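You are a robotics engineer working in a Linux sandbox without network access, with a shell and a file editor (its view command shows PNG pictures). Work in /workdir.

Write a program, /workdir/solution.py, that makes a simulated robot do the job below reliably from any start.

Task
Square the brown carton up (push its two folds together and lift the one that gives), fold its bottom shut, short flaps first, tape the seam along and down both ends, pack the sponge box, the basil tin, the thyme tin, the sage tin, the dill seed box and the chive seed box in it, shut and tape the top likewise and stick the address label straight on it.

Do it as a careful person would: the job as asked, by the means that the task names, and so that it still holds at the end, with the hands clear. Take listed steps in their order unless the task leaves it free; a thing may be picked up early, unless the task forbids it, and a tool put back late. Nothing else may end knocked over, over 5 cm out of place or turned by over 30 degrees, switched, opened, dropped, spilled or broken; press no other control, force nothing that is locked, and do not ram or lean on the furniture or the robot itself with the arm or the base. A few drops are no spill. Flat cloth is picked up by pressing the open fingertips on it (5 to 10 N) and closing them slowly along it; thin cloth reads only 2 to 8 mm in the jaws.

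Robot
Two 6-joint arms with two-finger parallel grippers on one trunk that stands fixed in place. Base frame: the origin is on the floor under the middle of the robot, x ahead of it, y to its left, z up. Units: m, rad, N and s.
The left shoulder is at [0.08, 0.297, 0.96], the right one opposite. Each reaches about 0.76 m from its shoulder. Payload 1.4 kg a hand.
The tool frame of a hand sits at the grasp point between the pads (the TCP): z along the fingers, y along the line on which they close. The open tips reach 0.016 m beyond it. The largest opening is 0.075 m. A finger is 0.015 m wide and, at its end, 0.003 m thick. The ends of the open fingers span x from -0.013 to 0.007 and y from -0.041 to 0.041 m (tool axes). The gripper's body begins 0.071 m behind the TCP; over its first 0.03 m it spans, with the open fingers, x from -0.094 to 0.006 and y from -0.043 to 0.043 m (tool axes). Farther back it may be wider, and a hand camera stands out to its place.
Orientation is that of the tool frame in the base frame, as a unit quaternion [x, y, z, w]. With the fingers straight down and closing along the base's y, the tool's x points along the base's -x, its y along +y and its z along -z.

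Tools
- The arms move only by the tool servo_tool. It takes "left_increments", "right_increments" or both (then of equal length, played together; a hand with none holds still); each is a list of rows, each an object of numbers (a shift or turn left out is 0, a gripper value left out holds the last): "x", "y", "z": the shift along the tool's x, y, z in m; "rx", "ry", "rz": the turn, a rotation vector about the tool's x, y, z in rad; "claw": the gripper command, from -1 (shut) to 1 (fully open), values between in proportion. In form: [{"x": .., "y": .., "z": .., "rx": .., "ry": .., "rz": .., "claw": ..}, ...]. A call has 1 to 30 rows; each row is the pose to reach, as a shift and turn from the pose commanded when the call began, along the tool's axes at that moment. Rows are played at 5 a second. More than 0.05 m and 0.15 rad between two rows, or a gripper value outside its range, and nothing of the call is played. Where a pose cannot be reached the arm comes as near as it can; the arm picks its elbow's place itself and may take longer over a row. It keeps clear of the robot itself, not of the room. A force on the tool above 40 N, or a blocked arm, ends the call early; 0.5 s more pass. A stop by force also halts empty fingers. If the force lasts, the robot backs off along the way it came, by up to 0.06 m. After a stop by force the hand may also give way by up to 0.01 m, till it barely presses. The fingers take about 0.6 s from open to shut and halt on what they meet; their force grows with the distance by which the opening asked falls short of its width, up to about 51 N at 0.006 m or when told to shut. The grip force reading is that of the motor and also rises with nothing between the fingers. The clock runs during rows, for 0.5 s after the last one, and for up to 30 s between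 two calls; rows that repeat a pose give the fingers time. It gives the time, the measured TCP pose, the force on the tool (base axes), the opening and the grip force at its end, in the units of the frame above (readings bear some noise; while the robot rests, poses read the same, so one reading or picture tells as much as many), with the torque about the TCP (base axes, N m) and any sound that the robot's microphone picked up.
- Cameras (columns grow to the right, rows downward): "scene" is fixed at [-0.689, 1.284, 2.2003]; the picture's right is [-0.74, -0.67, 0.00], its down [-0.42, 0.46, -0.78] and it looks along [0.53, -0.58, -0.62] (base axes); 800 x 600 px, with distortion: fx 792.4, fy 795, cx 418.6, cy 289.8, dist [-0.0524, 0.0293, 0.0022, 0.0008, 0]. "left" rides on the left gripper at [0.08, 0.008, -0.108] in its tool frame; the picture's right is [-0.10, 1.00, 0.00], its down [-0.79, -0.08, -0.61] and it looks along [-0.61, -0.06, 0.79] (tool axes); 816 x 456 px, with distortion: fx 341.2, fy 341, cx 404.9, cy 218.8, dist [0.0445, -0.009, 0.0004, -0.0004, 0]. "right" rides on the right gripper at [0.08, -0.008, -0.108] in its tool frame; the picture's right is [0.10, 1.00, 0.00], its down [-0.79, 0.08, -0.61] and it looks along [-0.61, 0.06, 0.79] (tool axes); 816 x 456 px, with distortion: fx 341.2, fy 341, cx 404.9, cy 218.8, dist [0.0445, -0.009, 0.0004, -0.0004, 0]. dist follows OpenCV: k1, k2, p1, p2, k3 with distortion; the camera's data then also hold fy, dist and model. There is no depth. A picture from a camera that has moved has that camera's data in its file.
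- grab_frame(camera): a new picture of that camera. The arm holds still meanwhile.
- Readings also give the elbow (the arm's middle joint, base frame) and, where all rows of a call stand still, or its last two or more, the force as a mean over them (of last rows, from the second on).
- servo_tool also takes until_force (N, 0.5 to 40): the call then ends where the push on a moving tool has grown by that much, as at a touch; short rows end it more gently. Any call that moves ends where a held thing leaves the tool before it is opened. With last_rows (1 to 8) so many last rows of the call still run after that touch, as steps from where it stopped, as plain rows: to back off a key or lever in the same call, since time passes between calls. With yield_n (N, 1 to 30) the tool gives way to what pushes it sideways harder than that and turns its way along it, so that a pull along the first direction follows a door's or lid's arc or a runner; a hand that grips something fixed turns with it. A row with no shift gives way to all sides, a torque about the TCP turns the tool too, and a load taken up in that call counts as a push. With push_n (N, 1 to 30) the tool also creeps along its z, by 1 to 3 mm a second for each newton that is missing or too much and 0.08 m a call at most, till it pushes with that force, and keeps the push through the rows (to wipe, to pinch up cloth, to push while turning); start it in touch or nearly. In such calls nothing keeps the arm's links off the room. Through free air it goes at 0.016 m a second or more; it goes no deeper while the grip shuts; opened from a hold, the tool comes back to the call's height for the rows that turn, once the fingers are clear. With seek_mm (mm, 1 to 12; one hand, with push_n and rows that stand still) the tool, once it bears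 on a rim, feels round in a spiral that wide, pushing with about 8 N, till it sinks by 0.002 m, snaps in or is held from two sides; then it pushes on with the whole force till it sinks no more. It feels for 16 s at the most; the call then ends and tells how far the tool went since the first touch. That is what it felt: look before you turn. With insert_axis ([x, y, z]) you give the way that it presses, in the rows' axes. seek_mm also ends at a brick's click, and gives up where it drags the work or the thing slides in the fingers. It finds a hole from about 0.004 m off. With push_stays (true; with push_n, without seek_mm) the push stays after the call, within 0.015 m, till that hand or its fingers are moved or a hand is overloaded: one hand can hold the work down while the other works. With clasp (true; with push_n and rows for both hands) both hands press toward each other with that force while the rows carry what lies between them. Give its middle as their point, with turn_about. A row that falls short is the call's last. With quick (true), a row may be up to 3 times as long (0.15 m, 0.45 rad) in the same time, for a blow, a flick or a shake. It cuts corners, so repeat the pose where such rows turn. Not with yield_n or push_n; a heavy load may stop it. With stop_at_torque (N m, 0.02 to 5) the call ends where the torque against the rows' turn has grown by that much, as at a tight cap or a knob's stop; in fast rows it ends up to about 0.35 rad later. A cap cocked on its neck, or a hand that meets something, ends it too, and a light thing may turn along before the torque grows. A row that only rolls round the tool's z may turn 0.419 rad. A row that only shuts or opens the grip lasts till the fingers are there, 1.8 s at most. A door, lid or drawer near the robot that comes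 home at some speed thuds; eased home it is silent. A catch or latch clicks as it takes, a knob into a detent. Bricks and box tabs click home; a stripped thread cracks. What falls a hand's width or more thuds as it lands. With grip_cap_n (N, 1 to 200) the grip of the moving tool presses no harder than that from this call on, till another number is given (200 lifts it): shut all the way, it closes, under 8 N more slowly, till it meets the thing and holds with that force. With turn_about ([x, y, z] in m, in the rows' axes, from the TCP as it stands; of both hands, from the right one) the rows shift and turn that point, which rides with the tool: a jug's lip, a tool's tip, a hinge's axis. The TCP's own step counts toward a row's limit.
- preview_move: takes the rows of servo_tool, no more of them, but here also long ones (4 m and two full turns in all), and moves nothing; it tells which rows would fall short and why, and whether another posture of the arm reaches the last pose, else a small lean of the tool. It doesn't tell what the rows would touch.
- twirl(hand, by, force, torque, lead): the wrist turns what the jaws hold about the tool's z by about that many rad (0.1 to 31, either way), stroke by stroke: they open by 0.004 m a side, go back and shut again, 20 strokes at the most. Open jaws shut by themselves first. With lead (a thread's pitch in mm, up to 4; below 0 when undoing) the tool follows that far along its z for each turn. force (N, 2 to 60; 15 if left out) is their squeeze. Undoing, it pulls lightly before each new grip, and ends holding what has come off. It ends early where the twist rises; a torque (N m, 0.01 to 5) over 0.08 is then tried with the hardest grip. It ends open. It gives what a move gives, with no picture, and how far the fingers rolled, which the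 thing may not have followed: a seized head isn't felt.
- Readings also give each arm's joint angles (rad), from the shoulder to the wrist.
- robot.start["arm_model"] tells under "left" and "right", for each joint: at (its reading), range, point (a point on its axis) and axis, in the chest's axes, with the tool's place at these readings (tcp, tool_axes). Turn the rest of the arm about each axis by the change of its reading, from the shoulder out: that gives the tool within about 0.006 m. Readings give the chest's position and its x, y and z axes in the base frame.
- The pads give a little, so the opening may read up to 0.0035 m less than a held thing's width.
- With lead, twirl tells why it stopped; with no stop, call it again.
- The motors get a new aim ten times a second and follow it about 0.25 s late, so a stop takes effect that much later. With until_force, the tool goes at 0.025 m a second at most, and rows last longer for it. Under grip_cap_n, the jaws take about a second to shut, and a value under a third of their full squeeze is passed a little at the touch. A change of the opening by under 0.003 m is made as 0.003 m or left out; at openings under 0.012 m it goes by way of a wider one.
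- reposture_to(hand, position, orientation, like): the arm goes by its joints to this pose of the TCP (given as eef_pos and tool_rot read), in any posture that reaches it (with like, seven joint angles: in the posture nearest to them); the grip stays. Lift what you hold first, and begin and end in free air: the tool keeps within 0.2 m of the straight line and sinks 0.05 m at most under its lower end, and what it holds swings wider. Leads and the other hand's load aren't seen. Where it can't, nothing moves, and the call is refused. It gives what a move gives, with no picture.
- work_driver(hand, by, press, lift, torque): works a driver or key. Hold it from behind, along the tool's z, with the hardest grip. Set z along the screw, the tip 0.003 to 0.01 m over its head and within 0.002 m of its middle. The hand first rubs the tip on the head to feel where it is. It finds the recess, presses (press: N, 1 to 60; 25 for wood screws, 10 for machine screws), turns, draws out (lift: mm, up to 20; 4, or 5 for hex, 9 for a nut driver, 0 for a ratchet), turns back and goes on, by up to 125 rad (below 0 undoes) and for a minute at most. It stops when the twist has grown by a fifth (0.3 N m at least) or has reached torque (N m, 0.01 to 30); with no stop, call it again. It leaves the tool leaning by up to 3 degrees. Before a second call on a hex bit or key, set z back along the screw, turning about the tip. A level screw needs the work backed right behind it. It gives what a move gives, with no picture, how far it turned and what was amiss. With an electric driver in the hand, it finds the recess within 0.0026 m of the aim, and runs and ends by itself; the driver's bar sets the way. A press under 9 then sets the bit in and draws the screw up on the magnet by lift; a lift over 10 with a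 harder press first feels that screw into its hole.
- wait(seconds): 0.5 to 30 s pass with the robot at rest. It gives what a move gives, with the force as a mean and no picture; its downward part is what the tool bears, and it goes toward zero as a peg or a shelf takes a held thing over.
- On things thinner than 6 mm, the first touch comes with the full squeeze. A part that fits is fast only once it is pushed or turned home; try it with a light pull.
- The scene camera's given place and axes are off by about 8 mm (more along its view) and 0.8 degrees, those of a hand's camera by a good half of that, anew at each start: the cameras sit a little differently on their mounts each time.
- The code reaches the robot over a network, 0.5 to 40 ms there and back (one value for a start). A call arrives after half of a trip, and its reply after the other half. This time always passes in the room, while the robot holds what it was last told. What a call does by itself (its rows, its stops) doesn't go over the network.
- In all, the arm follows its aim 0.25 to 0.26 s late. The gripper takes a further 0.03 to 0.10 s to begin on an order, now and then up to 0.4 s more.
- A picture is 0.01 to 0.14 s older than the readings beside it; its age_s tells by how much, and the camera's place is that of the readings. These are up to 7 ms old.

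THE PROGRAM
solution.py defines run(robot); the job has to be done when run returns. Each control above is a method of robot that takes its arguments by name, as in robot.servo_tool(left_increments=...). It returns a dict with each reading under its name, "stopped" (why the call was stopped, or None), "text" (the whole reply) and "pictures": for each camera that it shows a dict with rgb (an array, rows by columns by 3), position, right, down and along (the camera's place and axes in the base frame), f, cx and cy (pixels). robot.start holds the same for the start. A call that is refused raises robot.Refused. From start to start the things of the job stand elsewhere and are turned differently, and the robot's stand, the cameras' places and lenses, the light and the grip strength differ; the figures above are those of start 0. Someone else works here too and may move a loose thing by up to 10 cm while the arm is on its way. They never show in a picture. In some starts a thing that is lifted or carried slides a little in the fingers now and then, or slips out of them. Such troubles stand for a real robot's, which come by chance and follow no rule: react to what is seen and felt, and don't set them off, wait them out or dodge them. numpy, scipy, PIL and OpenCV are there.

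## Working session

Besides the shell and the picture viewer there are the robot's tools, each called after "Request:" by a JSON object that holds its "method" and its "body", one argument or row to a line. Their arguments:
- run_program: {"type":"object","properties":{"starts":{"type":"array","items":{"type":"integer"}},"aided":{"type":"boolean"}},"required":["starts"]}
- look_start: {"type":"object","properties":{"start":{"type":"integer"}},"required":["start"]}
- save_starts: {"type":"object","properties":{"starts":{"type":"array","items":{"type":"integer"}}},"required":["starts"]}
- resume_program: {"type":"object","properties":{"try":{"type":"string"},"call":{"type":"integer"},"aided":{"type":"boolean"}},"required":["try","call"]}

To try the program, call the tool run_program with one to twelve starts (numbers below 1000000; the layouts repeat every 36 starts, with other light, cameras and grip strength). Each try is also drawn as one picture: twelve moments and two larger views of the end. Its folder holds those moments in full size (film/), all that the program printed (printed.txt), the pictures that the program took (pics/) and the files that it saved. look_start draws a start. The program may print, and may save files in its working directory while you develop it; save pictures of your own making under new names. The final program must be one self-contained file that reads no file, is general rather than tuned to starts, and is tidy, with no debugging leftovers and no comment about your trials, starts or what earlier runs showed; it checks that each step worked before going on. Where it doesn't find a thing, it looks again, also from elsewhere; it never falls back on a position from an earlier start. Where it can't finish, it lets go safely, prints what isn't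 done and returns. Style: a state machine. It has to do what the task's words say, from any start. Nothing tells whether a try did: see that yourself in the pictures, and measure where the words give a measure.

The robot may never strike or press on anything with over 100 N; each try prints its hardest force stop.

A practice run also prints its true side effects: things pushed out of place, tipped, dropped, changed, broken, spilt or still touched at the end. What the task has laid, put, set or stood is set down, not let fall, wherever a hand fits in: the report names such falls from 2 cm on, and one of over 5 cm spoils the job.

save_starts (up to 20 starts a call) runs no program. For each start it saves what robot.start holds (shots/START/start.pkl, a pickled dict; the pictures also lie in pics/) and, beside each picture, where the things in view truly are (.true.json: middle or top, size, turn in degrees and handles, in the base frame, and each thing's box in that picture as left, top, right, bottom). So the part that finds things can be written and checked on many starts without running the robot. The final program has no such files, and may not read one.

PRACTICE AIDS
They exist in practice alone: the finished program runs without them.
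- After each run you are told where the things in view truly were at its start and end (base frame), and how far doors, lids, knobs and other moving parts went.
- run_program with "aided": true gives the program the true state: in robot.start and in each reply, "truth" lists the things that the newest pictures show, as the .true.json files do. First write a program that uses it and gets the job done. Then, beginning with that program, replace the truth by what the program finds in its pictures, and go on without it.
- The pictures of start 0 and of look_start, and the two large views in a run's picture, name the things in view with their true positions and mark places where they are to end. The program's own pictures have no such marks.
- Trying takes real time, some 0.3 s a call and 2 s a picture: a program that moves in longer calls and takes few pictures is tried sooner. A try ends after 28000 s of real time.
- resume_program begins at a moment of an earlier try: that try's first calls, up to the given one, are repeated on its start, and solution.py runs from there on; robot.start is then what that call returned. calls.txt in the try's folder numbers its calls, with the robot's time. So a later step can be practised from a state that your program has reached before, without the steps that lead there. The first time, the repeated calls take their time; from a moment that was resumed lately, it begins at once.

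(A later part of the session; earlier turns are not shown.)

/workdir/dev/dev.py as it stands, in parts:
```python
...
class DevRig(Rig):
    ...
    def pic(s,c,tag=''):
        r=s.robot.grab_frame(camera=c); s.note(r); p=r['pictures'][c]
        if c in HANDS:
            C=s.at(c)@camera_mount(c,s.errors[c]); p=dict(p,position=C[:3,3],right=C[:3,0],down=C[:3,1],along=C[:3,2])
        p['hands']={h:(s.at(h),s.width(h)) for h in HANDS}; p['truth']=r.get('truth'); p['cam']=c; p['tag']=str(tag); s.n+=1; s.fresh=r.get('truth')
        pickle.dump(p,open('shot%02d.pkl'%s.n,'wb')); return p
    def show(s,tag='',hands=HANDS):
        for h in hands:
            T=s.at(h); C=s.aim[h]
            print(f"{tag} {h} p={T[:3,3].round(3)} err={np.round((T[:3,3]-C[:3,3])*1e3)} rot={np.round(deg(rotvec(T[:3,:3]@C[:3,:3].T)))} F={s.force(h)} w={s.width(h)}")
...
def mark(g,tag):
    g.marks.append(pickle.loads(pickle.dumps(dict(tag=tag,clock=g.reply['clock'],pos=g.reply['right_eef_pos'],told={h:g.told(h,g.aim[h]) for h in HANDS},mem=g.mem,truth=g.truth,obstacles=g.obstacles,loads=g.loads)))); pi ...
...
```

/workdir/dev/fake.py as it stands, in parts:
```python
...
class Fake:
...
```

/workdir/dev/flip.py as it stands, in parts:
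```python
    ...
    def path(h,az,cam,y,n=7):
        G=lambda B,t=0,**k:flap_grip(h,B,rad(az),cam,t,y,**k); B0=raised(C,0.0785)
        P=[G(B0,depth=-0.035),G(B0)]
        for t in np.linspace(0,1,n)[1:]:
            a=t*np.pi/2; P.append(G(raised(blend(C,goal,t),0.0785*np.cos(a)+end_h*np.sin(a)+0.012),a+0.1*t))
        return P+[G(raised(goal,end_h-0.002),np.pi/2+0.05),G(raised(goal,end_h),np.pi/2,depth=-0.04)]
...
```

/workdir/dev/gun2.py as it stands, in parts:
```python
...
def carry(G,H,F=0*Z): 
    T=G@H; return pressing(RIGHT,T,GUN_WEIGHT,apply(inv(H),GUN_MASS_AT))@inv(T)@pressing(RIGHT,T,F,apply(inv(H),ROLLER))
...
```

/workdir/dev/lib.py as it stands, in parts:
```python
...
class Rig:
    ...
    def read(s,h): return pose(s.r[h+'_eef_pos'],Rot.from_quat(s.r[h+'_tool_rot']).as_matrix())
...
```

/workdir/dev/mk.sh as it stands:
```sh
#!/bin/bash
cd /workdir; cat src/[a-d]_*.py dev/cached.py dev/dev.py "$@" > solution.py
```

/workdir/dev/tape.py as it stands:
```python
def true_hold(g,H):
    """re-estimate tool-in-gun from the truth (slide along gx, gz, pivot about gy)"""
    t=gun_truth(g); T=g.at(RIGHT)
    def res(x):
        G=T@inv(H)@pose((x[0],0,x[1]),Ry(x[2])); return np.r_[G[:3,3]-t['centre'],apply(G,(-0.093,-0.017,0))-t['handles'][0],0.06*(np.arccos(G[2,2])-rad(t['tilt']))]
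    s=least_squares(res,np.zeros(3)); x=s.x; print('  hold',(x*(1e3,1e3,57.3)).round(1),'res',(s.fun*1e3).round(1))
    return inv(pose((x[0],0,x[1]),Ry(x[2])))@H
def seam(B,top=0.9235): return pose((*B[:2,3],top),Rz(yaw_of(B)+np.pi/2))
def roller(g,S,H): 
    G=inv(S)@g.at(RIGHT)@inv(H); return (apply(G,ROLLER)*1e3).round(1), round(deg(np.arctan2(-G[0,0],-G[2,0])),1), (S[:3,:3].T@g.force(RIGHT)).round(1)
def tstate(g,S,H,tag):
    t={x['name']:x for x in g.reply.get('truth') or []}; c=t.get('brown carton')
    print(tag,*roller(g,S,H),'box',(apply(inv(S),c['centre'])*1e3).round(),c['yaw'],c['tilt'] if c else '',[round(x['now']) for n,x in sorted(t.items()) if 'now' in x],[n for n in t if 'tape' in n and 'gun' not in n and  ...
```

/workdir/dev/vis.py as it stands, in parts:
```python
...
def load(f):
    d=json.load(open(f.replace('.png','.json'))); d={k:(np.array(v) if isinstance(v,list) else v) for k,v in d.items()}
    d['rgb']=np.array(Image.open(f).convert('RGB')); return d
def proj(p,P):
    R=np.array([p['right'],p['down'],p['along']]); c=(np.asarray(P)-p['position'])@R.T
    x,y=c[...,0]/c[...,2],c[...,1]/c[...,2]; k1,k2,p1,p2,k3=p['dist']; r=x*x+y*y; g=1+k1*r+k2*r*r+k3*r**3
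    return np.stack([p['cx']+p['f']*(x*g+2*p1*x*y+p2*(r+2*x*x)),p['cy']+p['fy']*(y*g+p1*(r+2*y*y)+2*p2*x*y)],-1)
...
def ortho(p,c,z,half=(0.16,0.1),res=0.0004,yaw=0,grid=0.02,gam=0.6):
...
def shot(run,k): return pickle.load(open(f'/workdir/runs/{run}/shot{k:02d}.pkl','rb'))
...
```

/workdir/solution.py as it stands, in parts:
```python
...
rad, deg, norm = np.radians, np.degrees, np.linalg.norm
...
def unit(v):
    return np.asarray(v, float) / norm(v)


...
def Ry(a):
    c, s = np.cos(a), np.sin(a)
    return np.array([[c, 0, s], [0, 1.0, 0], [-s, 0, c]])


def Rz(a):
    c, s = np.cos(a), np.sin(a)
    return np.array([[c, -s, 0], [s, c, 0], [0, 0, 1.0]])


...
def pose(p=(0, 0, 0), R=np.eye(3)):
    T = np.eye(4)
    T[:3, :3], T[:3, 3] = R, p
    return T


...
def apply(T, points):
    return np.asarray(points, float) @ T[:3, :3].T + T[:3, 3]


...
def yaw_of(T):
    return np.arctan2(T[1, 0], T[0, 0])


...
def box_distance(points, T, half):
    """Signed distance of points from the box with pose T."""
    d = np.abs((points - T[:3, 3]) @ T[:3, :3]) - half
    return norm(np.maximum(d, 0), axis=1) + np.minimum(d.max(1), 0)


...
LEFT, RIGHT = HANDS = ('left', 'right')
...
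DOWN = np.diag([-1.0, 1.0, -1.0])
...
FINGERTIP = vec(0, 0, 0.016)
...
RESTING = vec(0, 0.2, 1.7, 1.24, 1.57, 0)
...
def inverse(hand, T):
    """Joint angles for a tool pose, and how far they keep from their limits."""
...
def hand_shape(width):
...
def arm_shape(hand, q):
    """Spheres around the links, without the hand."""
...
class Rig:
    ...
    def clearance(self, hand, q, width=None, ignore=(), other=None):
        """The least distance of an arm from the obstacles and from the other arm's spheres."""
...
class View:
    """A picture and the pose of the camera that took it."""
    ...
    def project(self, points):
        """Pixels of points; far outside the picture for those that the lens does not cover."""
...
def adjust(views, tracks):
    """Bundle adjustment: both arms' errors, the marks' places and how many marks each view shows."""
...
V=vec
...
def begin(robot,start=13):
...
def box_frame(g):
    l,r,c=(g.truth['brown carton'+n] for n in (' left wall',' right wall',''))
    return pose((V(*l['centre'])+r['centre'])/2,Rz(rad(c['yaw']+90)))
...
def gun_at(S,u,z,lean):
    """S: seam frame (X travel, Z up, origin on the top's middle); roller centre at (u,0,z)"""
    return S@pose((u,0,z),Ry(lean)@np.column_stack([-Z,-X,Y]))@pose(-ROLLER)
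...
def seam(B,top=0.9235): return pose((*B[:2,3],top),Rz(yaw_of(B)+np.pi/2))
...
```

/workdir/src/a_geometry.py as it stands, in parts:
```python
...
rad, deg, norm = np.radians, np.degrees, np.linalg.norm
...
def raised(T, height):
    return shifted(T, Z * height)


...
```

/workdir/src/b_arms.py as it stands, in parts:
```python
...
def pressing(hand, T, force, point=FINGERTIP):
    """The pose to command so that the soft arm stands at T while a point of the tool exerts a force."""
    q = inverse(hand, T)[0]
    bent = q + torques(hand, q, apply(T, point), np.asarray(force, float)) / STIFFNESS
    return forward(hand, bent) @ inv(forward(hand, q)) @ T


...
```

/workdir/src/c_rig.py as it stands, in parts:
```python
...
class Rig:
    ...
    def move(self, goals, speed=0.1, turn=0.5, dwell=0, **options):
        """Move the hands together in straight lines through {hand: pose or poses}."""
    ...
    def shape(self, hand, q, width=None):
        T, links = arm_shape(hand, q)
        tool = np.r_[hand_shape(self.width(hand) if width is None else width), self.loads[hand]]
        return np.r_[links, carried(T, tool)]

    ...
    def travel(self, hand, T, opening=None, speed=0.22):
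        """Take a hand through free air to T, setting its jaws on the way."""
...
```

View /tmp/m.png

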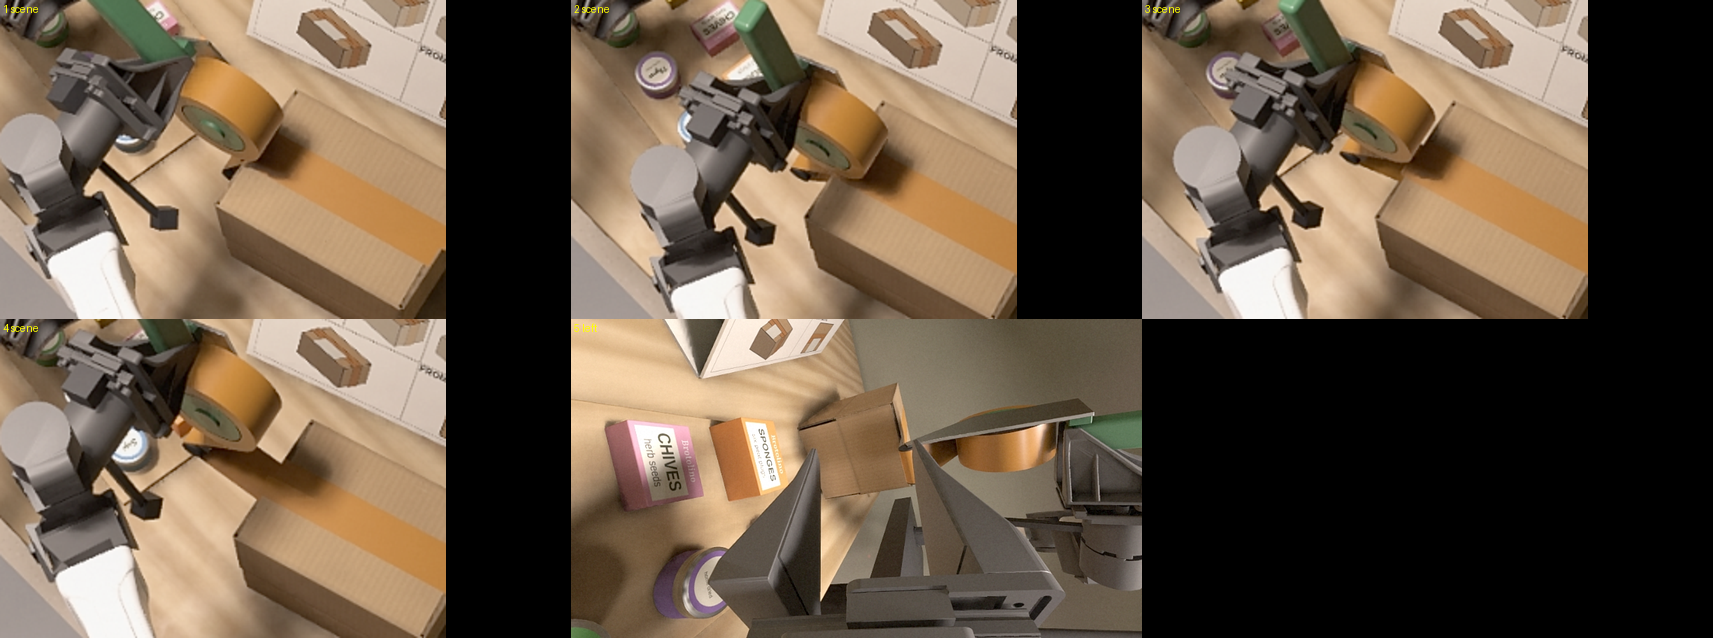

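```bash
cd /workdir && python - <<'EOF'
import sys,glob,pickle; sys.path.insert(0,'dev')
from vis import *
c=[]
for f in sorted(glob.glob('runs/0[012]*_start13/shot*.pkl')):
    p=pickle.load(open(f,'rb'))
    t=[x for x in (p.get('truth') or []) if x['name']=='green tape gun']
    if p['cam']=='scene' or not t or t[0]['tilt']>2 or abs(t[0]['centre'][0]-0.407)>0.004: continue
    P=np.array([0.545,-0.355,0.78]); uv=proj(p,P); d=np.linalg.norm(P-p['position'])
    if 30<uv[0]<780 and 20<uv[1]<430: c.append((round(d,3),f,uv.round(),np.round(p['position'],2)))
for x in sorted(c,key=lambda x:x[0])[:8]: print(x)
EOF
```

```text
(np.float64(0.233), 'runs/017_start13/shot01.pkl', array([341., 241.]), array([ 0.42, -0.33,  0.98]))
(np.float64(0.266), 'runs/006_start13/shot01.pkl', array([ 49., 324.]), array([ 0.32, -0.22,  0.84]))
(np.float64(0.36), 'runs/017_start13/shot04.pkl', array([355., 312.]), array([ 0.26, -0.33,  1.  ]))
(np.float64(0.361), 'runs/018_start13/shot01.pkl', array([358., 299.]), array([ 0.27, -0.33,  1.01]))
(np.float64(0.389), 'runs/027_start13/shot01.pkl', array([333., 259.]), array([ 0.28, -0.3 ,  1.06]))
```

```bash
cd /workdir && python - <<'EOF'
import sys,glob,pickle; sys.path.insert(0,'dev')
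from vis import *
p=shot('017_start13',1)
a=ortho(p,(0.407+0.085,-0.313-0.0),0.80,half=(0.10,0.09),res=0.00028,grid=0.02,gam=0.5)
p=shot('054_start13',2); b=Image.fromarray((255*(p['rgb']/255.)**0.55).astype('uint8')).crop((280,150,400,270)).resize((a.shape[0],a.shape[0]),Image.BICUBIC)
Image.fromarray(np.hstack([a,np.array(b)])).save('/tmp/m.png')
EOF
```

```text
(no output)
```

View /tmp/m.png

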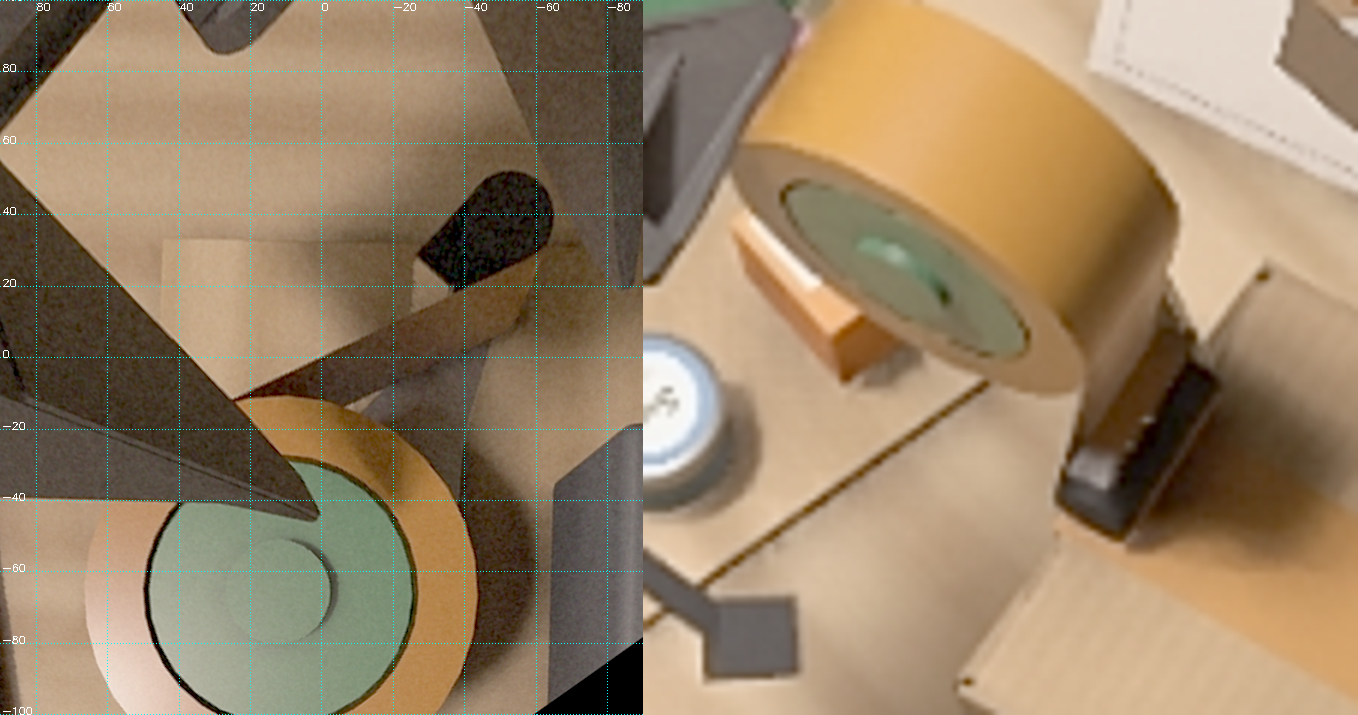

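```bash
cd /workdir && cat > /tmp/t.py <<'EOF'
import sys; sys.path.insert(0,'/workdir'); sys.path.insert(0,'/workdir/dev')
from solution import *
import fake
r=fake.Fake('054_start13','end'); g=begin(r); H=g.mem['H']
def study(B,n=2500):
    S=seam(B,0.919); rng=np.random.default_rng(0)
    path=[gun_at(S,u,z,rad(l))@H for u,z,l in ((0.11,0.0115,52),(0.13,-0.01,52),(0.125,-0.055,52),(0.125,-0.055,35))]
    other=np.concatenate([g.shape(RIGHT,inverse(RIGHT,T)[0],0.022) for T in path]); mr=min(inverse(RIGHT,T)[1] for T in path)
    g.obstacles['carton']=(pose((*B[:2,3],0.829),B[:3,:3]),V(0.0785,0.1135,0.087))
    def P(x): return pose((*B[:2,3],0.919),B[:3,:3])@pose((x[0],x[1],0),Rz(x[2])@Ry(x[3])@DOWN@Rz(x[4]))@pose(-FINGERTIP)
    def score(x):
        q,m=inverse(LEFT,P(x)); sp=g.shape(LEFT,q,0); hi=sp[norm(sp[:,:3]-apply(P(x),FINGERTIP),axis=1)>0.04]
        return min(m*0.2,g.clearance(LEFT,q,0,ignore=('carton',),other=other),(box_distance(hi[:,:3],*g.obstacles['carton'])-hi[:,3]).min()*3)
    lo,hi=V(0.055,0.0,-2,0,-3.1),V(0.068,0.1,2.5,1.3,3.1)
    xs=rng.uniform(lo,hi,(n,5)); sc=[score(x) if inverse(LEFT,P(x))[1]>0 else -1 for x in xs]; out=[]
    for i in np.argsort(sc)[::-1][:3]:
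        x,s=xs[i],sc[i]
        for k in range(150):
            y=np.clip(x+rng.normal(0,0.04,5)*(hi-lo),lo,hi); t=score(y)
            if t>s: x,s=y,t
        out.append((round(s*1e3),(x*(1e3,1e3,57.3,57.3,57.3)).round().tolist()))
    return round(mr,2),out
B=box_frame(g); print(B[:3,3],deg(yaw_of(B)),study(B))
for x,y,yaw in ((0.42,-0.03,20),(0.42,-0.06,30),(0.42,-0.06,45),(0.40,-0.06,20),(0.45,-0.08,35),(0.45,-0.1,55)):
    print(x,y,yaw,study(pose((x,y,0.866),Rz(rad(yaw)))))
EOF
time python /tmp/t.py
```

```text
 resumed 054 end
[0.44  0.004 0.866] 13.0 (np.float64(0.42), [(-32, [56.0, 97.0, 119.0, 18.0, 46.0]), (-33, [58.0, 93.0, 110.0, 20.0, 37.0]), (-34, [57.0, 84.0, 79.0, 46.0, -151.0])])
0.42 -0.03 20 (np.float64(0.54), [(-14, [63.0, 86.0, 59.0, 50.0, -178.0]), (-12, [57.0, 100.0, 64.0, 20.0, -19.0]), (-11, [61.0, 95.0, 69.0, 21.0, -5.0])])
0.42 -0.06 30 (np.float64(0.52), [(-1, [61.0, 95.0, 62.0, 57.0, 27.0]), (-1, [58.0, 96.0, 43.0, 57.0, -30.0]), (-1, [63.0, 94.0, 54.0, 62.0, 46.0])])
0.42 -0.06 45 (np.float64(0.39), [(2, [68.0, 52.0, 40.0, 13.0, 4.0]), (2, [67.0, 24.0, 26.0, 48.0, 120.0]), (2, [63.0, 48.0, 27.0, 13.0, -13.0])])
0.4 -0.06 20 (np.float64(0.52), [(-7, [61.0, 100.0, 60.0, 14.0, 4.0]), (-6, [64.0, 100.0, 54.0, 13.0, -20.0]), (-5, [68.0, 99.0, 79.0, 40.0, 169.0])])
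0.45 -0.08 35 (np.float64(0.45), [(0, [56.0, 86.0, 47.0, 53.0, 131.0]), (-1, [60.0, 96.0, 33.0, 63.0, -4.0]), (0, [58.0, 79.0, 52.0, 53.0, 101.0])])
0.45 -0.1 55 (np.float64(0.25), [(3, [57.0, 74.0, 21.0, 34.0, 138.0]), (2, [62.0, 100.0, 6.0, 33.0, 122.0]), (1, [60.0, 36.0, 34.0, 23.0, 174.0])])
real	0m18.173s
user	0m15.689s
sys	0m2.546s
```

```bash
cd /workdir && python - <<'EOF'
s=open('/tmp/t.py').read()
s=s.replace("""    def score(x):""","""    def score(x,why=False):""")
s=s.replace("""        return min(m*0.2,g.clearance(LEFT,q,0,ignore=('carton',),other=other),(box_distance(hi[:,:3],*g.obstacles['carton'])-hi[:,3]).min()*3)""",
"""        D=cdist(sp[:,:3],other[:,:3])-sp[:,3:]-other[:,3]; D[norm(sp[:,:3]-apply(P(x),FINGERTIP),axis=1)<0.06]+=0.02
        c=[m*0.2,g.clearance(LEFT,q,0,ignore=('carton',)),D.min(),(box_distance(hi[:,:3],*g.obstacles['carton'])-hi[:,3]).min()*3]
        if why: i,j=np.unravel_index(D.argmin(),D.shape); return (V(*c)*1e3).round().tolist(),int(i),int(j%len(sp)),int(j%(len(other)//4)),int(j//(len(other)//4))
        return min(c)""")
s=s.replace("out.append((round(s*1e3),(x*(1e3,1e3,57.3,57.3,57.3)).round().tolist()))","out.append(((x*(1e3,1e3,57.3,57.3,57.3)).round().tolist(),score(x,1)))").replace("[::-1][:3]","[::-1][:2]")
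open('/tmp/t.py','w').write(s)
EOF
python /tmp/t.py; python -c "
from solution import *
print(len(arm_shape(LEFT,RESTING)[1]),len(hand_shape(0)))"
```

```text
 resumed 054 end
[0.44  0.004 0.866] 13.0 (np.float64(0.42), [([56.0, 97.0, 119.0, 18.0, 46.0], ([52.0, -1.0, -22.0, 96.0], 5, 13, 13, 0)), ([58.0, 93.0, 110.0, 20.0, 37.0], ([54.0, -2.0, -23.0, 83.0], 7, 100, 100, 0))])
0.42 -0.03 20 (np.float64(0.54), [([63.0, 86.0, 59.0, 50.0, -178.0], ([91.0, -0.0, -4.0, 91.0], 7, 0, 156, 0)), ([57.0, 100.0, 63.0, 19.0, -5.0], ([44.0, -2.0, -2.0, 87.0], 6, 56, 56, 0))])
0.42 -0.06 30 (np.float64(0.52), [([62.0, 100.0, 63.0, 23.0, 1.0], ([15.0, -0.0, 4.0, 89.0], 7, 0, 156, 0)), ([66.0, 45.0, 76.0, 41.0, 165.0], ([187.0, 1.0, 1.0, 102.0], 7, 0, 156, 0))])
0.42 -0.06 45 (np.float64(0.39), [([68.0, 52.0, 40.0, 13.0, 4.0], ([34.0, 2.0, 24.0, 77.0], 3, 16, 156, 1)), ([62.0, 28.0, 57.0, 26.0, -163.0], ([115.0, 3.0, 11.0, 121.0], 5, 0, 156, 0))])
0.4 -0.06 20 (np.float64(0.52), [([62.0, 88.0, 61.0, 8.0, 1.0], ([39.0, -1.0, -1.0, 75.0], 147, 57, 165, 3)), ([61.0, 83.0, 55.0, 12.0, -13.0], ([12.0, 0.0, -0.0, 65.0], 6, 56, 56, 0))])
0.45 -0.08 35 (np.float64(0.45), [([55.0, 81.0, 54.0, 47.0, 126.0], ([136.0, 1.0, 4.0, 71.0], 6, 0, 156, 0)), ([66.0, 62.0, 63.0, 47.0, 131.0], ([147.0, 1.0, 3.0, 83.0], 6, 0, 156, 0))])
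0.45 -0.1 55 (np.float64(0.25), [([61.0, 80.0, 64.0, 23.0, 150.0], ([121.0, 2.0, 3.0, 111.0], 139, 57, 165, 3)), ([57.0, 64.0, 38.0, 28.0, 151.0], ([77.0, 3.0, 19.0, 116.0], 129, 6, 162, 0))])
15 141
```

```bash
cd /workdir && sed -i "s/g=begin(r); H=g.mem\['H'\]/g=begin(r); H=g.mem['H']; print(list(g.obstacles)); g.obstacles={k:v for k,v in g.obstacles.items() if k in ('table','stand','column','mast','poster','wall') or 'tin' in k or 'box' in k}/" /tmp/t.py && python /tmp/t.py
```

```text
 resumed 054 end
['table', 'stand', 'column', 'mast', 'sponge box', 'basil tin', 'thyme tin', 'sage tin', 'dill seed box', 'chive seed box', 'goods board', 'tape board', 'feeder', 'poster', 'wall', 'near wall', 'near flap', 'far wall', 'far flap', 'left wall', 'left flap', 'right wall', 'right flap', 'carton']
[0.44  0.004 0.866] 13.0 (np.float64(0.42), [([56.0, 97.0, 119.0, 18.0, 46.0], ([52.0, 95.0, -22.0, 96.0], 5, 13, 13, 0)), ([58.0, 93.0, 110.0, 20.0, 37.0], ([54.0, 94.0, -23.0, 83.0], 7, 100, 100, 0))])
0.42 -0.03 20 (np.float64(0.54), [([63.0, 86.0, 59.0, 50.0, -178.0], ([91.0, 87.0, -4.0, 91.0], 7, 0, 156, 0)), ([57.0, 100.0, 63.0, 19.0, -5.0], ([44.0, 90.0, -2.0, 87.0], 6, 56, 56, 0))])
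0.42 -0.06 30 (np.float64(0.52), [([62.0, 99.0, 50.0, 54.0, 23.0], ([119.0, 63.0, 14.0, 68.0], 5, 0, 156, 0)), ([66.0, 100.0, 55.0, 63.0, 31.0], ([89.0, 57.0, 17.0, 71.0], 6, 16, 156, 1))])
0.42 -0.06 45 (np.float64(0.39), [([67.0, 76.0, 44.0, 74.0, 131.0], ([64.0, 92.0, 59.0, 67.0], 2, 16, 156, 1)), ([62.0, 94.0, 37.0, 73.0, 149.0], ([56.0, 85.0, 56.0, 78.0], 36, 15, 171, 0))])
0.4 -0.06 20 (np.float64(0.52), [([61.0, 100.0, 60.0, 14.0, 4.0], ([64.0, 89.0, 3.0, 90.0], 147, 58, 166, 3)), ([64.0, 100.0, 57.0, 14.0, -15.0], ([12.0, 90.0, 4.0, 98.0], 147, 13, 169, 0))])
0.45 -0.08 35 (np.float64(0.45), [([63.0, 99.0, 47.0, 59.0, 17.0], ([103.0, 52.0, 30.0, 63.0], 5, 16, 156, 1)), ([64.0, 100.0, 47.0, 61.0, 12.0], ([94.0, 52.0, 32.0, 67.0], 6, 16, 156, 1))])
0.45 -0.1 55 (np.float64(0.25), [([67.0, 24.0, 33.0, 63.0, 109.0], ([106.0, 76.0, 74.0, 94.0], 27, 55, 163, 3)), ([64.0, 31.0, 30.0, 64.0, 101.0], ([98.0, 73.0, 73.0, 86.0], 27, 55, 163, 3))])
```

```bash
cd /workdir && cat >> dev/tape.py <<'EOF'
def tidy(g): g.obstacles={k:v for k,v in g.obstacles.items() if k in ('table','stand','column','mast','poster','wall','feeder','gun','handle') or k.endswith(('tin','box','board'))}
def corner_hold(g,B,path,top=0.919,n=1500):
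    rng=np.random.default_rng(0); other=np.concatenate([g.shape(RIGHT,inverse(RIGHT,T)[0],0.022) for T in path])
    g.obstacles['carton']=(pose((*B[:2,3],top-0.09),B[:3,:3]),V(0.0785,0.1135,0.087))
    def P(x): return pose((*B[:2,3],top),B[:3,:3])@pose((x[0],x[1],0),Rz(x[2])@Ry(x[3])@DOWN@Rz(x[4]))@pose(-FINGERTIP)
    def score(x):
        q,m=inverse(LEFT,P(x))
        if m<0: return -1
        sp=g.shape(LEFT,q,0); far=norm(sp[:,:3]-apply(P(x),FINGERTIP),axis=1); hi=sp[far>0.04]
        D=cdist(sp[:,:3],other[:,:3])-sp[:,3:]-other[:,3]; D[far<0.06]+=0.02
        return min(m*0.2,g.clearance(LEFT,q,0,ignore=('carton',)),D.min(),(box_distance(hi[:,:3],*g.obstacles['carton'])-hi[:,3]).min()*3)
    lo,hi=V(0.055,0.0,-2,0,-3.1),V(0.066,0.095,2.5,1.3,3.1)
    xs=rng.uniform(lo,hi,(n,5)); sc=[score(x) for x in xs]; out=[]
    for i in np.argsort(sc)[::-1][:3]:
        x,s=xs[i],sc[i]
        for k in range(120):
            y=np.clip(x+rng.normal(0,0.04,5)*(hi-lo),lo,hi); t=score(y)
            if t>s: x,s=y,t
        out.append((s,x))
    s,x=max(out,key=lambda o:o[0]); print('  corner',round(s*1e3),(x*(1e3,1e3,57.3,57.3,57.3)).round()); return P(x)
EOF
cat > dev/e16.py <<'EOF'
def run(robot):
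    g=begin(robot); tidy(g); B=box_frame(g); S=seam(B,0.919); H=g.mem['H']
    def gun(u,z,lean=0,F=(0,0,0)): return carry(gun_at(S,u,z,rad(lean)),H,S[:3,:3]@F)
    T=corner_hold(g,B,[gun_at(S,0.125,-0.055,rad(l))@H for l in (55,45,33)])
    g.travel(LEFT,raised(T,0.02),0); g.move({LEFT:[T,pressing(LEFT,T,-Z*14)]},speed=0.03,dwell=2); tstate(g,S,H,'held'); g.show('',[LEFT]); g.pic('scene'); mark(g,'corner')
    g.move({RIGHT:gun(0.125,-0.055,55,F=(-4,0,0))},speed=0.02,dwell=3); tstate(g,S,H,'press')
    for l in (48,42,36,30):
        g.move({RIGHT:gun(0.125,-0.055,l,F=(-4,0,0))},speed=0.03,turn=0.2,dwell=2); tstate(g,S,H,l)
    g.pic(LEFT)
    g.move({RIGHT:gun(0.16,-0.055,45)},speed=0.03,turn=0.2,dwell=2); tstate(g,S,H,'away'); g.pic('scene'); g.pic(LEFT); mark(g,'away')
EOF
dev/mk.sh dev/flip1.py dev/fold.py dev/gun2.py dev/tape.py dev/e16.py; python dev/fake.py 054_start13 down | grep -v "^[0-9a-z.]* \["
```

```text
 resumed 054 down
  corner -2 [ 65.  58. 120.  35. 113.]
 left p=[0.456 0.104 0.903] err=[ 0.  0. -0.] rot=[ 0. -0.  0.] F=[0 0 0] w=0.0
MARK corner 255.60000000000002
MARK away 267.8
clock 267.8 cpu 1.6169342994689941
```

Request:
{"method": "resume_program", "body": {
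  "try": "054_start13",
  "call": 109,
  "aided": true
}}

```text
start 13: the program crashed; ended at 254 s after 2 calls; force stops 0; side effects: pa gun is still touched; picture: runs/056_start13/film.png
truly, at the start (base frame, m): brown carton middle [0.397, 0.074, 0.742], turned -80.0 degrees; sponge box middle [0.458, 0.271, 0.77], turned 175.0 degrees; brown carton inside top [0.353, 0.067, 0.818], turned -80.0 degrees; basil tin middle [0.385, 0.453, 0.765], turned 164.0 degrees; thyme tin middle [0.373, 0.366, 0.765], turned 172.0 degrees; sage tin middle [0.361, 0.279, 0.765], turned -180.0 degrees; dill seed box middle [0.482, 0.442, 0.761], turned 169.0 degrees; chive seed box middle [0.471, 0.36, 0.761], turned 172.0 degrees; address label middle [0.402, -0.449, 0.824], turned -90.0 degrees; brown carton front bottom flap middle [0.309, 0.059, 0.742], turned to 0.0 degrees (shut 90.0, open 0.0); brown carton left bottom flap middle [0.307, 0.094, 0.748], turned to 0.0 degrees (shut 90.0, open 0.0); brown carton back bottom flap middle [0.334, -0.089, 0.751], turned to 0.0 degrees (shut 90.0, open 0.0); goods board middle [0.423, 0.359, 0.744], turned 172.0 degrees; brown carton left wall middle [0.391, 0.109, 0.748], turned to 2.0 degrees (shut 90.0, open 0.0); brown carton back wall middle [0.422, -0.074, 0.751], turned to 178.0 degrees (shut 90.0, open 0.0); brown carton left top flap middle [0.474, 0.123, 0.748], turned to 0.0 degrees (shut 90.0, open 0.0)
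truly, at the end (base frame, m): brown carton middle [0.365, -0.015, 0.866], turned -76.0 degrees; sponge box middle [0.458, 0.272, 0.77], turned 175.0 degrees; brown carton inside top [0.44, 0.003, 0.911], turned -76.0 degrees; basil tin middle [0.385, 0.453, 0.765], turned 164.0 degrees; thyme tin middle [0.373, 0.366, 0.765], turned 172.0 degrees; sage tin middle [0.362, 0.279, 0.765], turned -180.0 degrees; dill seed box middle [0.482, 0.442, 0.761], turned 170.0 degrees; chive seed box middle [0.471, 0.361, 0.761], turned 172.0 degrees; address label middle [0.402, -0.449, 0.824], turned -90.0 degrees; green tape gun middle [0.393, 0.209, 0.985], turned -78.0 degrees; brown carton left bottom flap middle [0.422, 0.071, 0.913], turned to 90.0 degrees (shut 90.0, open 0.0); brown carton back bottom flap middle [0.479, 0.006, 0.917], turned to 90.2 degrees (shut 90.0, open 0.0); brown carton left wall middle [0.414, 0.109, 0.866], turned to 87.7 degrees (shut 90.0, open 0.0); brown carton back wall middle [0.516, 0.015, 0.866], turned to 92.3 degrees (shut 90.0, open 0.0); brown carton front bottom flap middle [0.402, -0.006, 0.917], turned to 90.3 degrees (shut 90.0, open 0.0); brown carton right bottom flap middle [0.459, -0.071, 0.913], turned to 90.9 degrees (shut 90.0, open 0.0)
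truly, parts that move: brown carton front bottom flap turns from 90 (shut) to 0 (open) degrees: 0 at the start, 0 to 90.3 on the way, 90.3 at the end; brown carton left bottom flap turns from 90 (shut) to 0 (open) degrees: 0 at the start, 0 to 90 on the way, 90 at the end; brown carton back bottom flap turns from 90 (shut) to 0 (open) degrees: 0 at the start, 0 to 90.2 on the way, 90.2 at the end; brown carton left wall turns from 90 (shut) to 0 (open) degrees: 2 at the start, 2 to 87.7 on the way, 87.7 at the end; brown carton back wall turns from 90 (shut) to 0 (open) degrees: 178 at the start, 92.3 to 178 on the way, 92.3 at the end; brown carton left top flap turns from 90 (shut) to 0 (open) degrees: 0 at the start, 0 to 0 on the way, 0 at the end; brown carton right bottom flap turns from 90 (shut) to 0 (open) degrees: 90.9 at the start, 90.9 to 90.9 on the way, 90.9 at the end
 resumed 054 down
  corner -2 [ 65.  58. 120.  35. 113.]
  STOP 254.4 None ['left hand out of reach, approached as far as the arm can: row 7 (row 7: the arm would meet the other arm; short by 0.004 m and 0.0 rad)']
Traceback (most recent call last):
  File "solution.py", line 784, in run
    g.travel(LEFT,raised(T,0.02),0); g.move({LEFT:[T,pressing(LEFT,T,-Z*14)]},speed=0.03,dwell=2); tstate(g,S,H,'held'); g.show('',[LEFT]); g.pic('scene'); mark(g,'corner')
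    ~~~~~~~~^^^^^^^^^^^^^^^^^^^^^^^
  File "solution.py", line 423, in travel
    raise Trouble(f'the {hand} hand was stopped on its way')
<run_path>.Trouble: the left hand was stopped on its way
```

```bash
cd /workdir && python dev/sm.py 056 -c 2 -s 0.8 -crop 160 100 480 340
```

```text
Traceback (most recent call last):
  File "/workdir/dev/sm.py", line 19, in <module>
    w=max(i.width for i in ims); h=max(i.height for i in ims); W=Image.new('RGB',(w*a.c,h*((len(ims)+a.c-1)//a.c)))
ValueError: max() iterable argument is empty
```

View /tmp/m.png

```text
The path /tmp/m.png does not exist. Please provide a valid path.
```

```bash
cd /workdir && grep -n " 208\.\| 210\." runs/053_start13/calls.txt; cat > dev/e16.py <<'EOF'
def run(robot):
    g=begin(robot); tidy(g); B=box_frame(g); S=seam(B,0.919); H=g.mem['H']
    def gun(u,z,lean=0,F=(0,0,0)): return carry(gun_at(S,u,z,rad(lean)),H,S[:3,:3]@F)
    g.move({RIGHT:gun(-0.075,0.0115,0,F=(0,0,-4))},speed=0.02,dwell=1); tstate(g,S,H,'press')
    for l in (-20,-30,-40,-47,-54,-60):
        g.move({RIGHT:gun(-0.075,0.0115,l,F=(0,0,-4))},speed=0.05,turn=0.25,dwell=2); tstate(g,S,H,l)
        if l in (-47,-60): g.pic(LEFT)
    g.move({RIGHT:[gun(-0.075,0.03,-50),gun(-0.08,0.06,-20)]},speed=0.05,turn=0.3,dwell=2); tstate(g,S,H,'away'); g.pic('scene'); g.pic(LEFT)
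EOF
dev/mk.sh dev/flip1.py dev/fold.py dev/gun2.py dev/tape.py dev/e16.py; python dev/fake.py 053_start13 top | grep -v "^-*[0-9a-z.]* \["
```

```text
90:90 208.2 s servo_tool
91:91 210.2 s servo_tool
 resumed 053 top
clock 224.59999999999997 cpu 0.12214541435241699
```

Request:
{"method": "resume_program", "body": {
  "try": "053_start13",
  "call": 90,
  "aided": true
}}

```text
start 13: the program ran to its end; ended at 225 s after 12 calls; force stops 0; side effects: pa gun is still touched; carton back bottom is still touched; carton front bottom is still touched; picture: runs/057_start13/film.png
truly, at the start (base frame, m): brown carton middle [0.397, 0.074, 0.742], turned -80.0 degrees; sponge box middle [0.458, 0.271, 0.77], turned 175.0 degrees; brown carton inside top [0.353, 0.067, 0.818], turned -80.0 degrees; basil tin middle [0.385, 0.453, 0.765], turned 164.0 degrees; thyme tin middle [0.373, 0.366, 0.765], turned 172.0 degrees; sage tin middle [0.361, 0.279, 0.765], turned -180.0 degrees; dill seed box middle [0.482, 0.442, 0.761], turned 169.0 degrees; chive seed box middle [0.471, 0.36, 0.761], turned 172.0 degrees; address label middle [0.402, -0.449, 0.824], turned -90.0 degrees; brown carton front bottom flap middle [0.309, 0.059, 0.742], turned to 0.0 degrees (shut 90.0, open 0.0); brown carton left bottom flap middle [0.307, 0.094, 0.748], turned to 0.0 degrees (shut 90.0, open 0.0); brown carton back bottom flap middle [0.334, -0.089, 0.751], turned to 0.0 degrees (shut 90.0, open 0.0); goods board middle [0.423, 0.359, 0.744], turned 172.0 degrees; brown carton left wall middle [0.391, 0.109, 0.748], turned to 2.0 degrees (shut 90.0, open 0.0); brown carton back wall middle [0.422, -0.074, 0.751], turned to 178.0 degrees (shut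 90.0, open 0.0); brown carton left top flap middle [0.474, 0.123, 0.748], turned to 0.0 degrees (shut 90.0, open 0.0)
truly, at the end (base frame, m): brown carton middle [0.363, -0.01, 0.866], turned -77.0 degrees; sponge box middle [0.458, 0.272, 0.77], turned 175.0 degrees; brown carton inside top [0.438, 0.007, 0.911], turned -77.0 degrees; basil tin middle [0.385, 0.453, 0.765], turned 164.0 degrees; thyme tin middle [0.373, 0.366, 0.765], turned 172.0 degrees; sage tin middle [0.362, 0.279, 0.765], turned -180.0 degrees; dill seed box middle [0.482, 0.442, 0.761], turned 170.0 degrees; address label middle [0.402, -0.449, 0.824], turned -90.0 degrees; brown carton left bottom flap middle [0.421, 0.076, 0.913], turned to 90.0 degrees (shut 90.0, open 0.0); green tape gun middle [0.478, -0.167, 1.09], turned 106.0 degrees; brown carton left wall middle [0.413, 0.113, 0.866], turned to 87.7 degrees (shut 90.0, open 0.0); brown carton front bottom flap middle [0.4, -0.002, 0.917], turned to 90.3 degrees (shut 90.0, open 0.0); brown carton back bottom flap middle [0.477, 0.01, 0.917], turned to 90.3 degrees (shut 90.0, open 0.0); brown carton back wall middle [0.514, 0.019, 0.866], turned to 92.3 degrees (shut 90.0, open 0.0); brown carton right bottom flap middle [0.457, -0.067, 0.913], turned to 90.9 degrees (shut 90.0, open 0.0); brown carton front top flap middle [0.365, -0.01, 0.778], turned to 2.6 degrees (shut 90.0, open 0.0)
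truly, parts that move: brown carton front bottom flap turns from 90 (shut) to 0 (open) degrees: 0 at the start, 0 to 90.3 on the way, 90.3 at the end; brown carton left bottom flap turns from 90 (shut) to 0 (open) degrees: 0 at the start, 0 to 90 on the way, 90 at the end; brown carton back bottom flap turns from 90 (shut) to 0 (open) degrees: 0 at the start, 0 to 90.3 on the way, 90.3 at the end; brown carton left wall turns from 90 (shut) to 0 (open) degrees: 2 at the start, 2 to 87.7 on the way, 87.7 at the end; brown carton back wall turns from 90 (shut) to 0 (open) degrees: 178 at the start, 92.1 to 178 on the way, 92.3 at the end; brown carton left top flap turns from 90 (shut) to 0 (open) degrees: 0 at the start, 0 to 0 on the way, 0 at the end; brown carton right bottom flap turns from 90 (shut) to 0 (open) degrees: 91 at the start, 90.9 to 91 on the way, 90.9 at the end; brown carton right wall turns from 90 (shut) to 0 (open) degrees: 87.4 at the start, 87.4 to 87.9 on the way, 87.7 at the end
 resumed 053 top
press [-75.8   2.    9.2] -0.2 [-1.8  2.   0.7] box [  2.  76. -53.] -77.0 90 [90, 0, 92, 90, 2, 90, 91, 88] []
-20 [-76.2   0.1   8.9] -20.0 [ 1.  -0.6  1.8] box [  2.  76. -53.] -77.0 90 [90, 0, 92, 90, 2, 90, 91, 88] []
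-30 [-78.    0.2   9.1] -29.9 [1.2 2.  2.6] box [  2.  77. -53.] -77.0 90 [90, 0, 92, 90, 2, 90, 91, 88] []
-40 [-78.8  -1.5   9.4] -39.6 [0.6 0.5 2.6] box [  3.  76. -53.] -77.0 90 [90, 0, 92, 90, 2, 90, 91, 88] []
-47 [-79.5  -1.5   9.1] -46.9 [-0.5  0.6  3.4] box [  3.  76. -53.] -77.0 90 [90, 0, 92, 90, 2, 90, 91, 88] []
-54 [-78.8  -3.5  10.4] -53.5 [-1.6  2.   4.1] box [  3.  76. -53.] -77.0 90 [90, 92, 90, 2, 90, 88, 91, 88] []
-60 [-80.   -4.7  12.2] -59.9 [-1.1  0.2  4.7] box [  3.  76. -53.] -77.0 90 [90, 92, 90, 2, 90, 88, 91, 88] []
away [-80.4   1.6  55.6] -20.1 [ 0.1 -0.9 -6.1] box [  3.  77. -53.] -77.0 90 [90, 0, 92, 90, 3, 90, 88, 91] []
```

```bash
cd /workdir && python dev/sm.py 057 -c 2 -s 0.8 -crop 260 180 520 380
```

```text
(no output)
```

View /tmp/m.png

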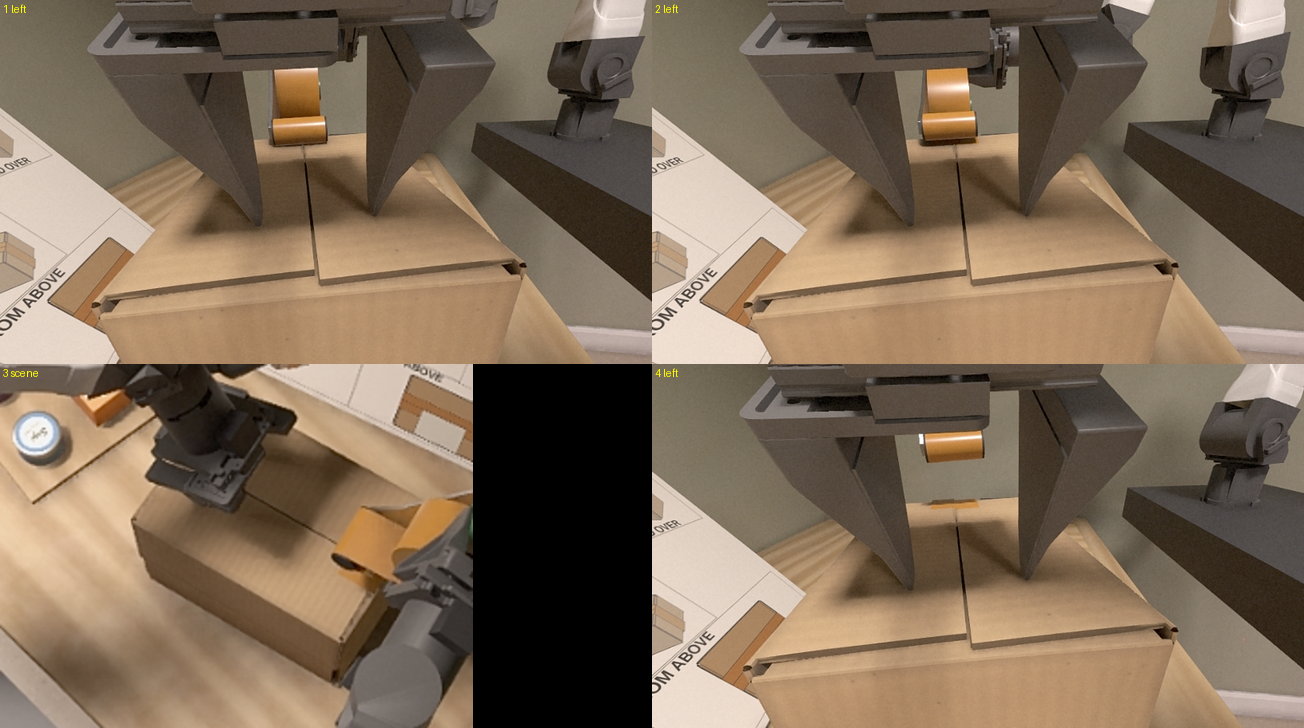

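```bash
cd /workdir
cat > dev/poster.py <<'EOF'
import sys; sys.path.insert(0,'/workdir')
from solution import *
shots,tracks,x,info,truth=pickle.load(open('dev/cal13.pkl','rb'))
views=[View(s['pic'],s['hand'],s['q']) for s in shots]
e,P,c=adjust(views,[np.array(t) for t in tracks])
Q=P[(P[:,2]>0.8)&(P[:,0]>0.5)&(P[:,0]<0.8)]; rng=np.random.default_rng(0); best=None
for k in range(300):
    a=Q[rng.choice(len(Q),3,replace=False)]; n=unit(np.cross(a[1]-a[0],a[2]-a[0])); m=np.abs((Q-a[0])@n)<0.003
    if best is None or m.sum()>best.sum(): best=m
Q=Q[best]; c=Q.mean(0); n=np.linalg.svd(Q-c)[2][2]; n*=np.sign(n[0]); print(len(Q),n,deg(np.arcsin(n[2])))
A=unit(np.cross(Z,n)); Bv=np.cross(n,A); O=c-Bv*(c[2]-0.74)/Bv[2]
print('extent of marks',((Q-O)@A).min(),((Q-O)@A).max(),((Q-O)@Bv).min(),((Q-O)@Bv).max())
a=np.arange(0.26,-0.26,-0.0007); b=np.arange(0.35,-0.02,-0.0007); W=O+a[None,:,None]*A+b[:,None,None]*Bv
ims=[]
for v in views:
    uv=v.project(W).astype('f4'); im=cv2.remap(v.rgb,uv[...,0],uv[...,1],cv2.INTER_CUBIC).astype('f4'); im[im.sum(-1)<120]=np.nan; ims.append(im)
T=np.nan_to_num(np.nanmedian(np.array(ims),0)).astype('uint8'); cv2.imwrite('/tmp/m.png',T[...,::-1]); pickle.dump((T,a,b,O,A,Bv),open('dev/poster.pkl','wb')); print(O,deg(np.arctan2(n[1],n[0])))
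EOF
python dev/poster.py 2>&1 | grep -v Warn
```

```text
1153 [ 0.8231  0.2565 -0.5066] -30.43875326681113
extent of marks -0.22720642742271285 0.19535411775155684 0.07010901047802262 0.3029000082015788
[0.6067 0.0909 0.74  ] 17.309811300834816
```

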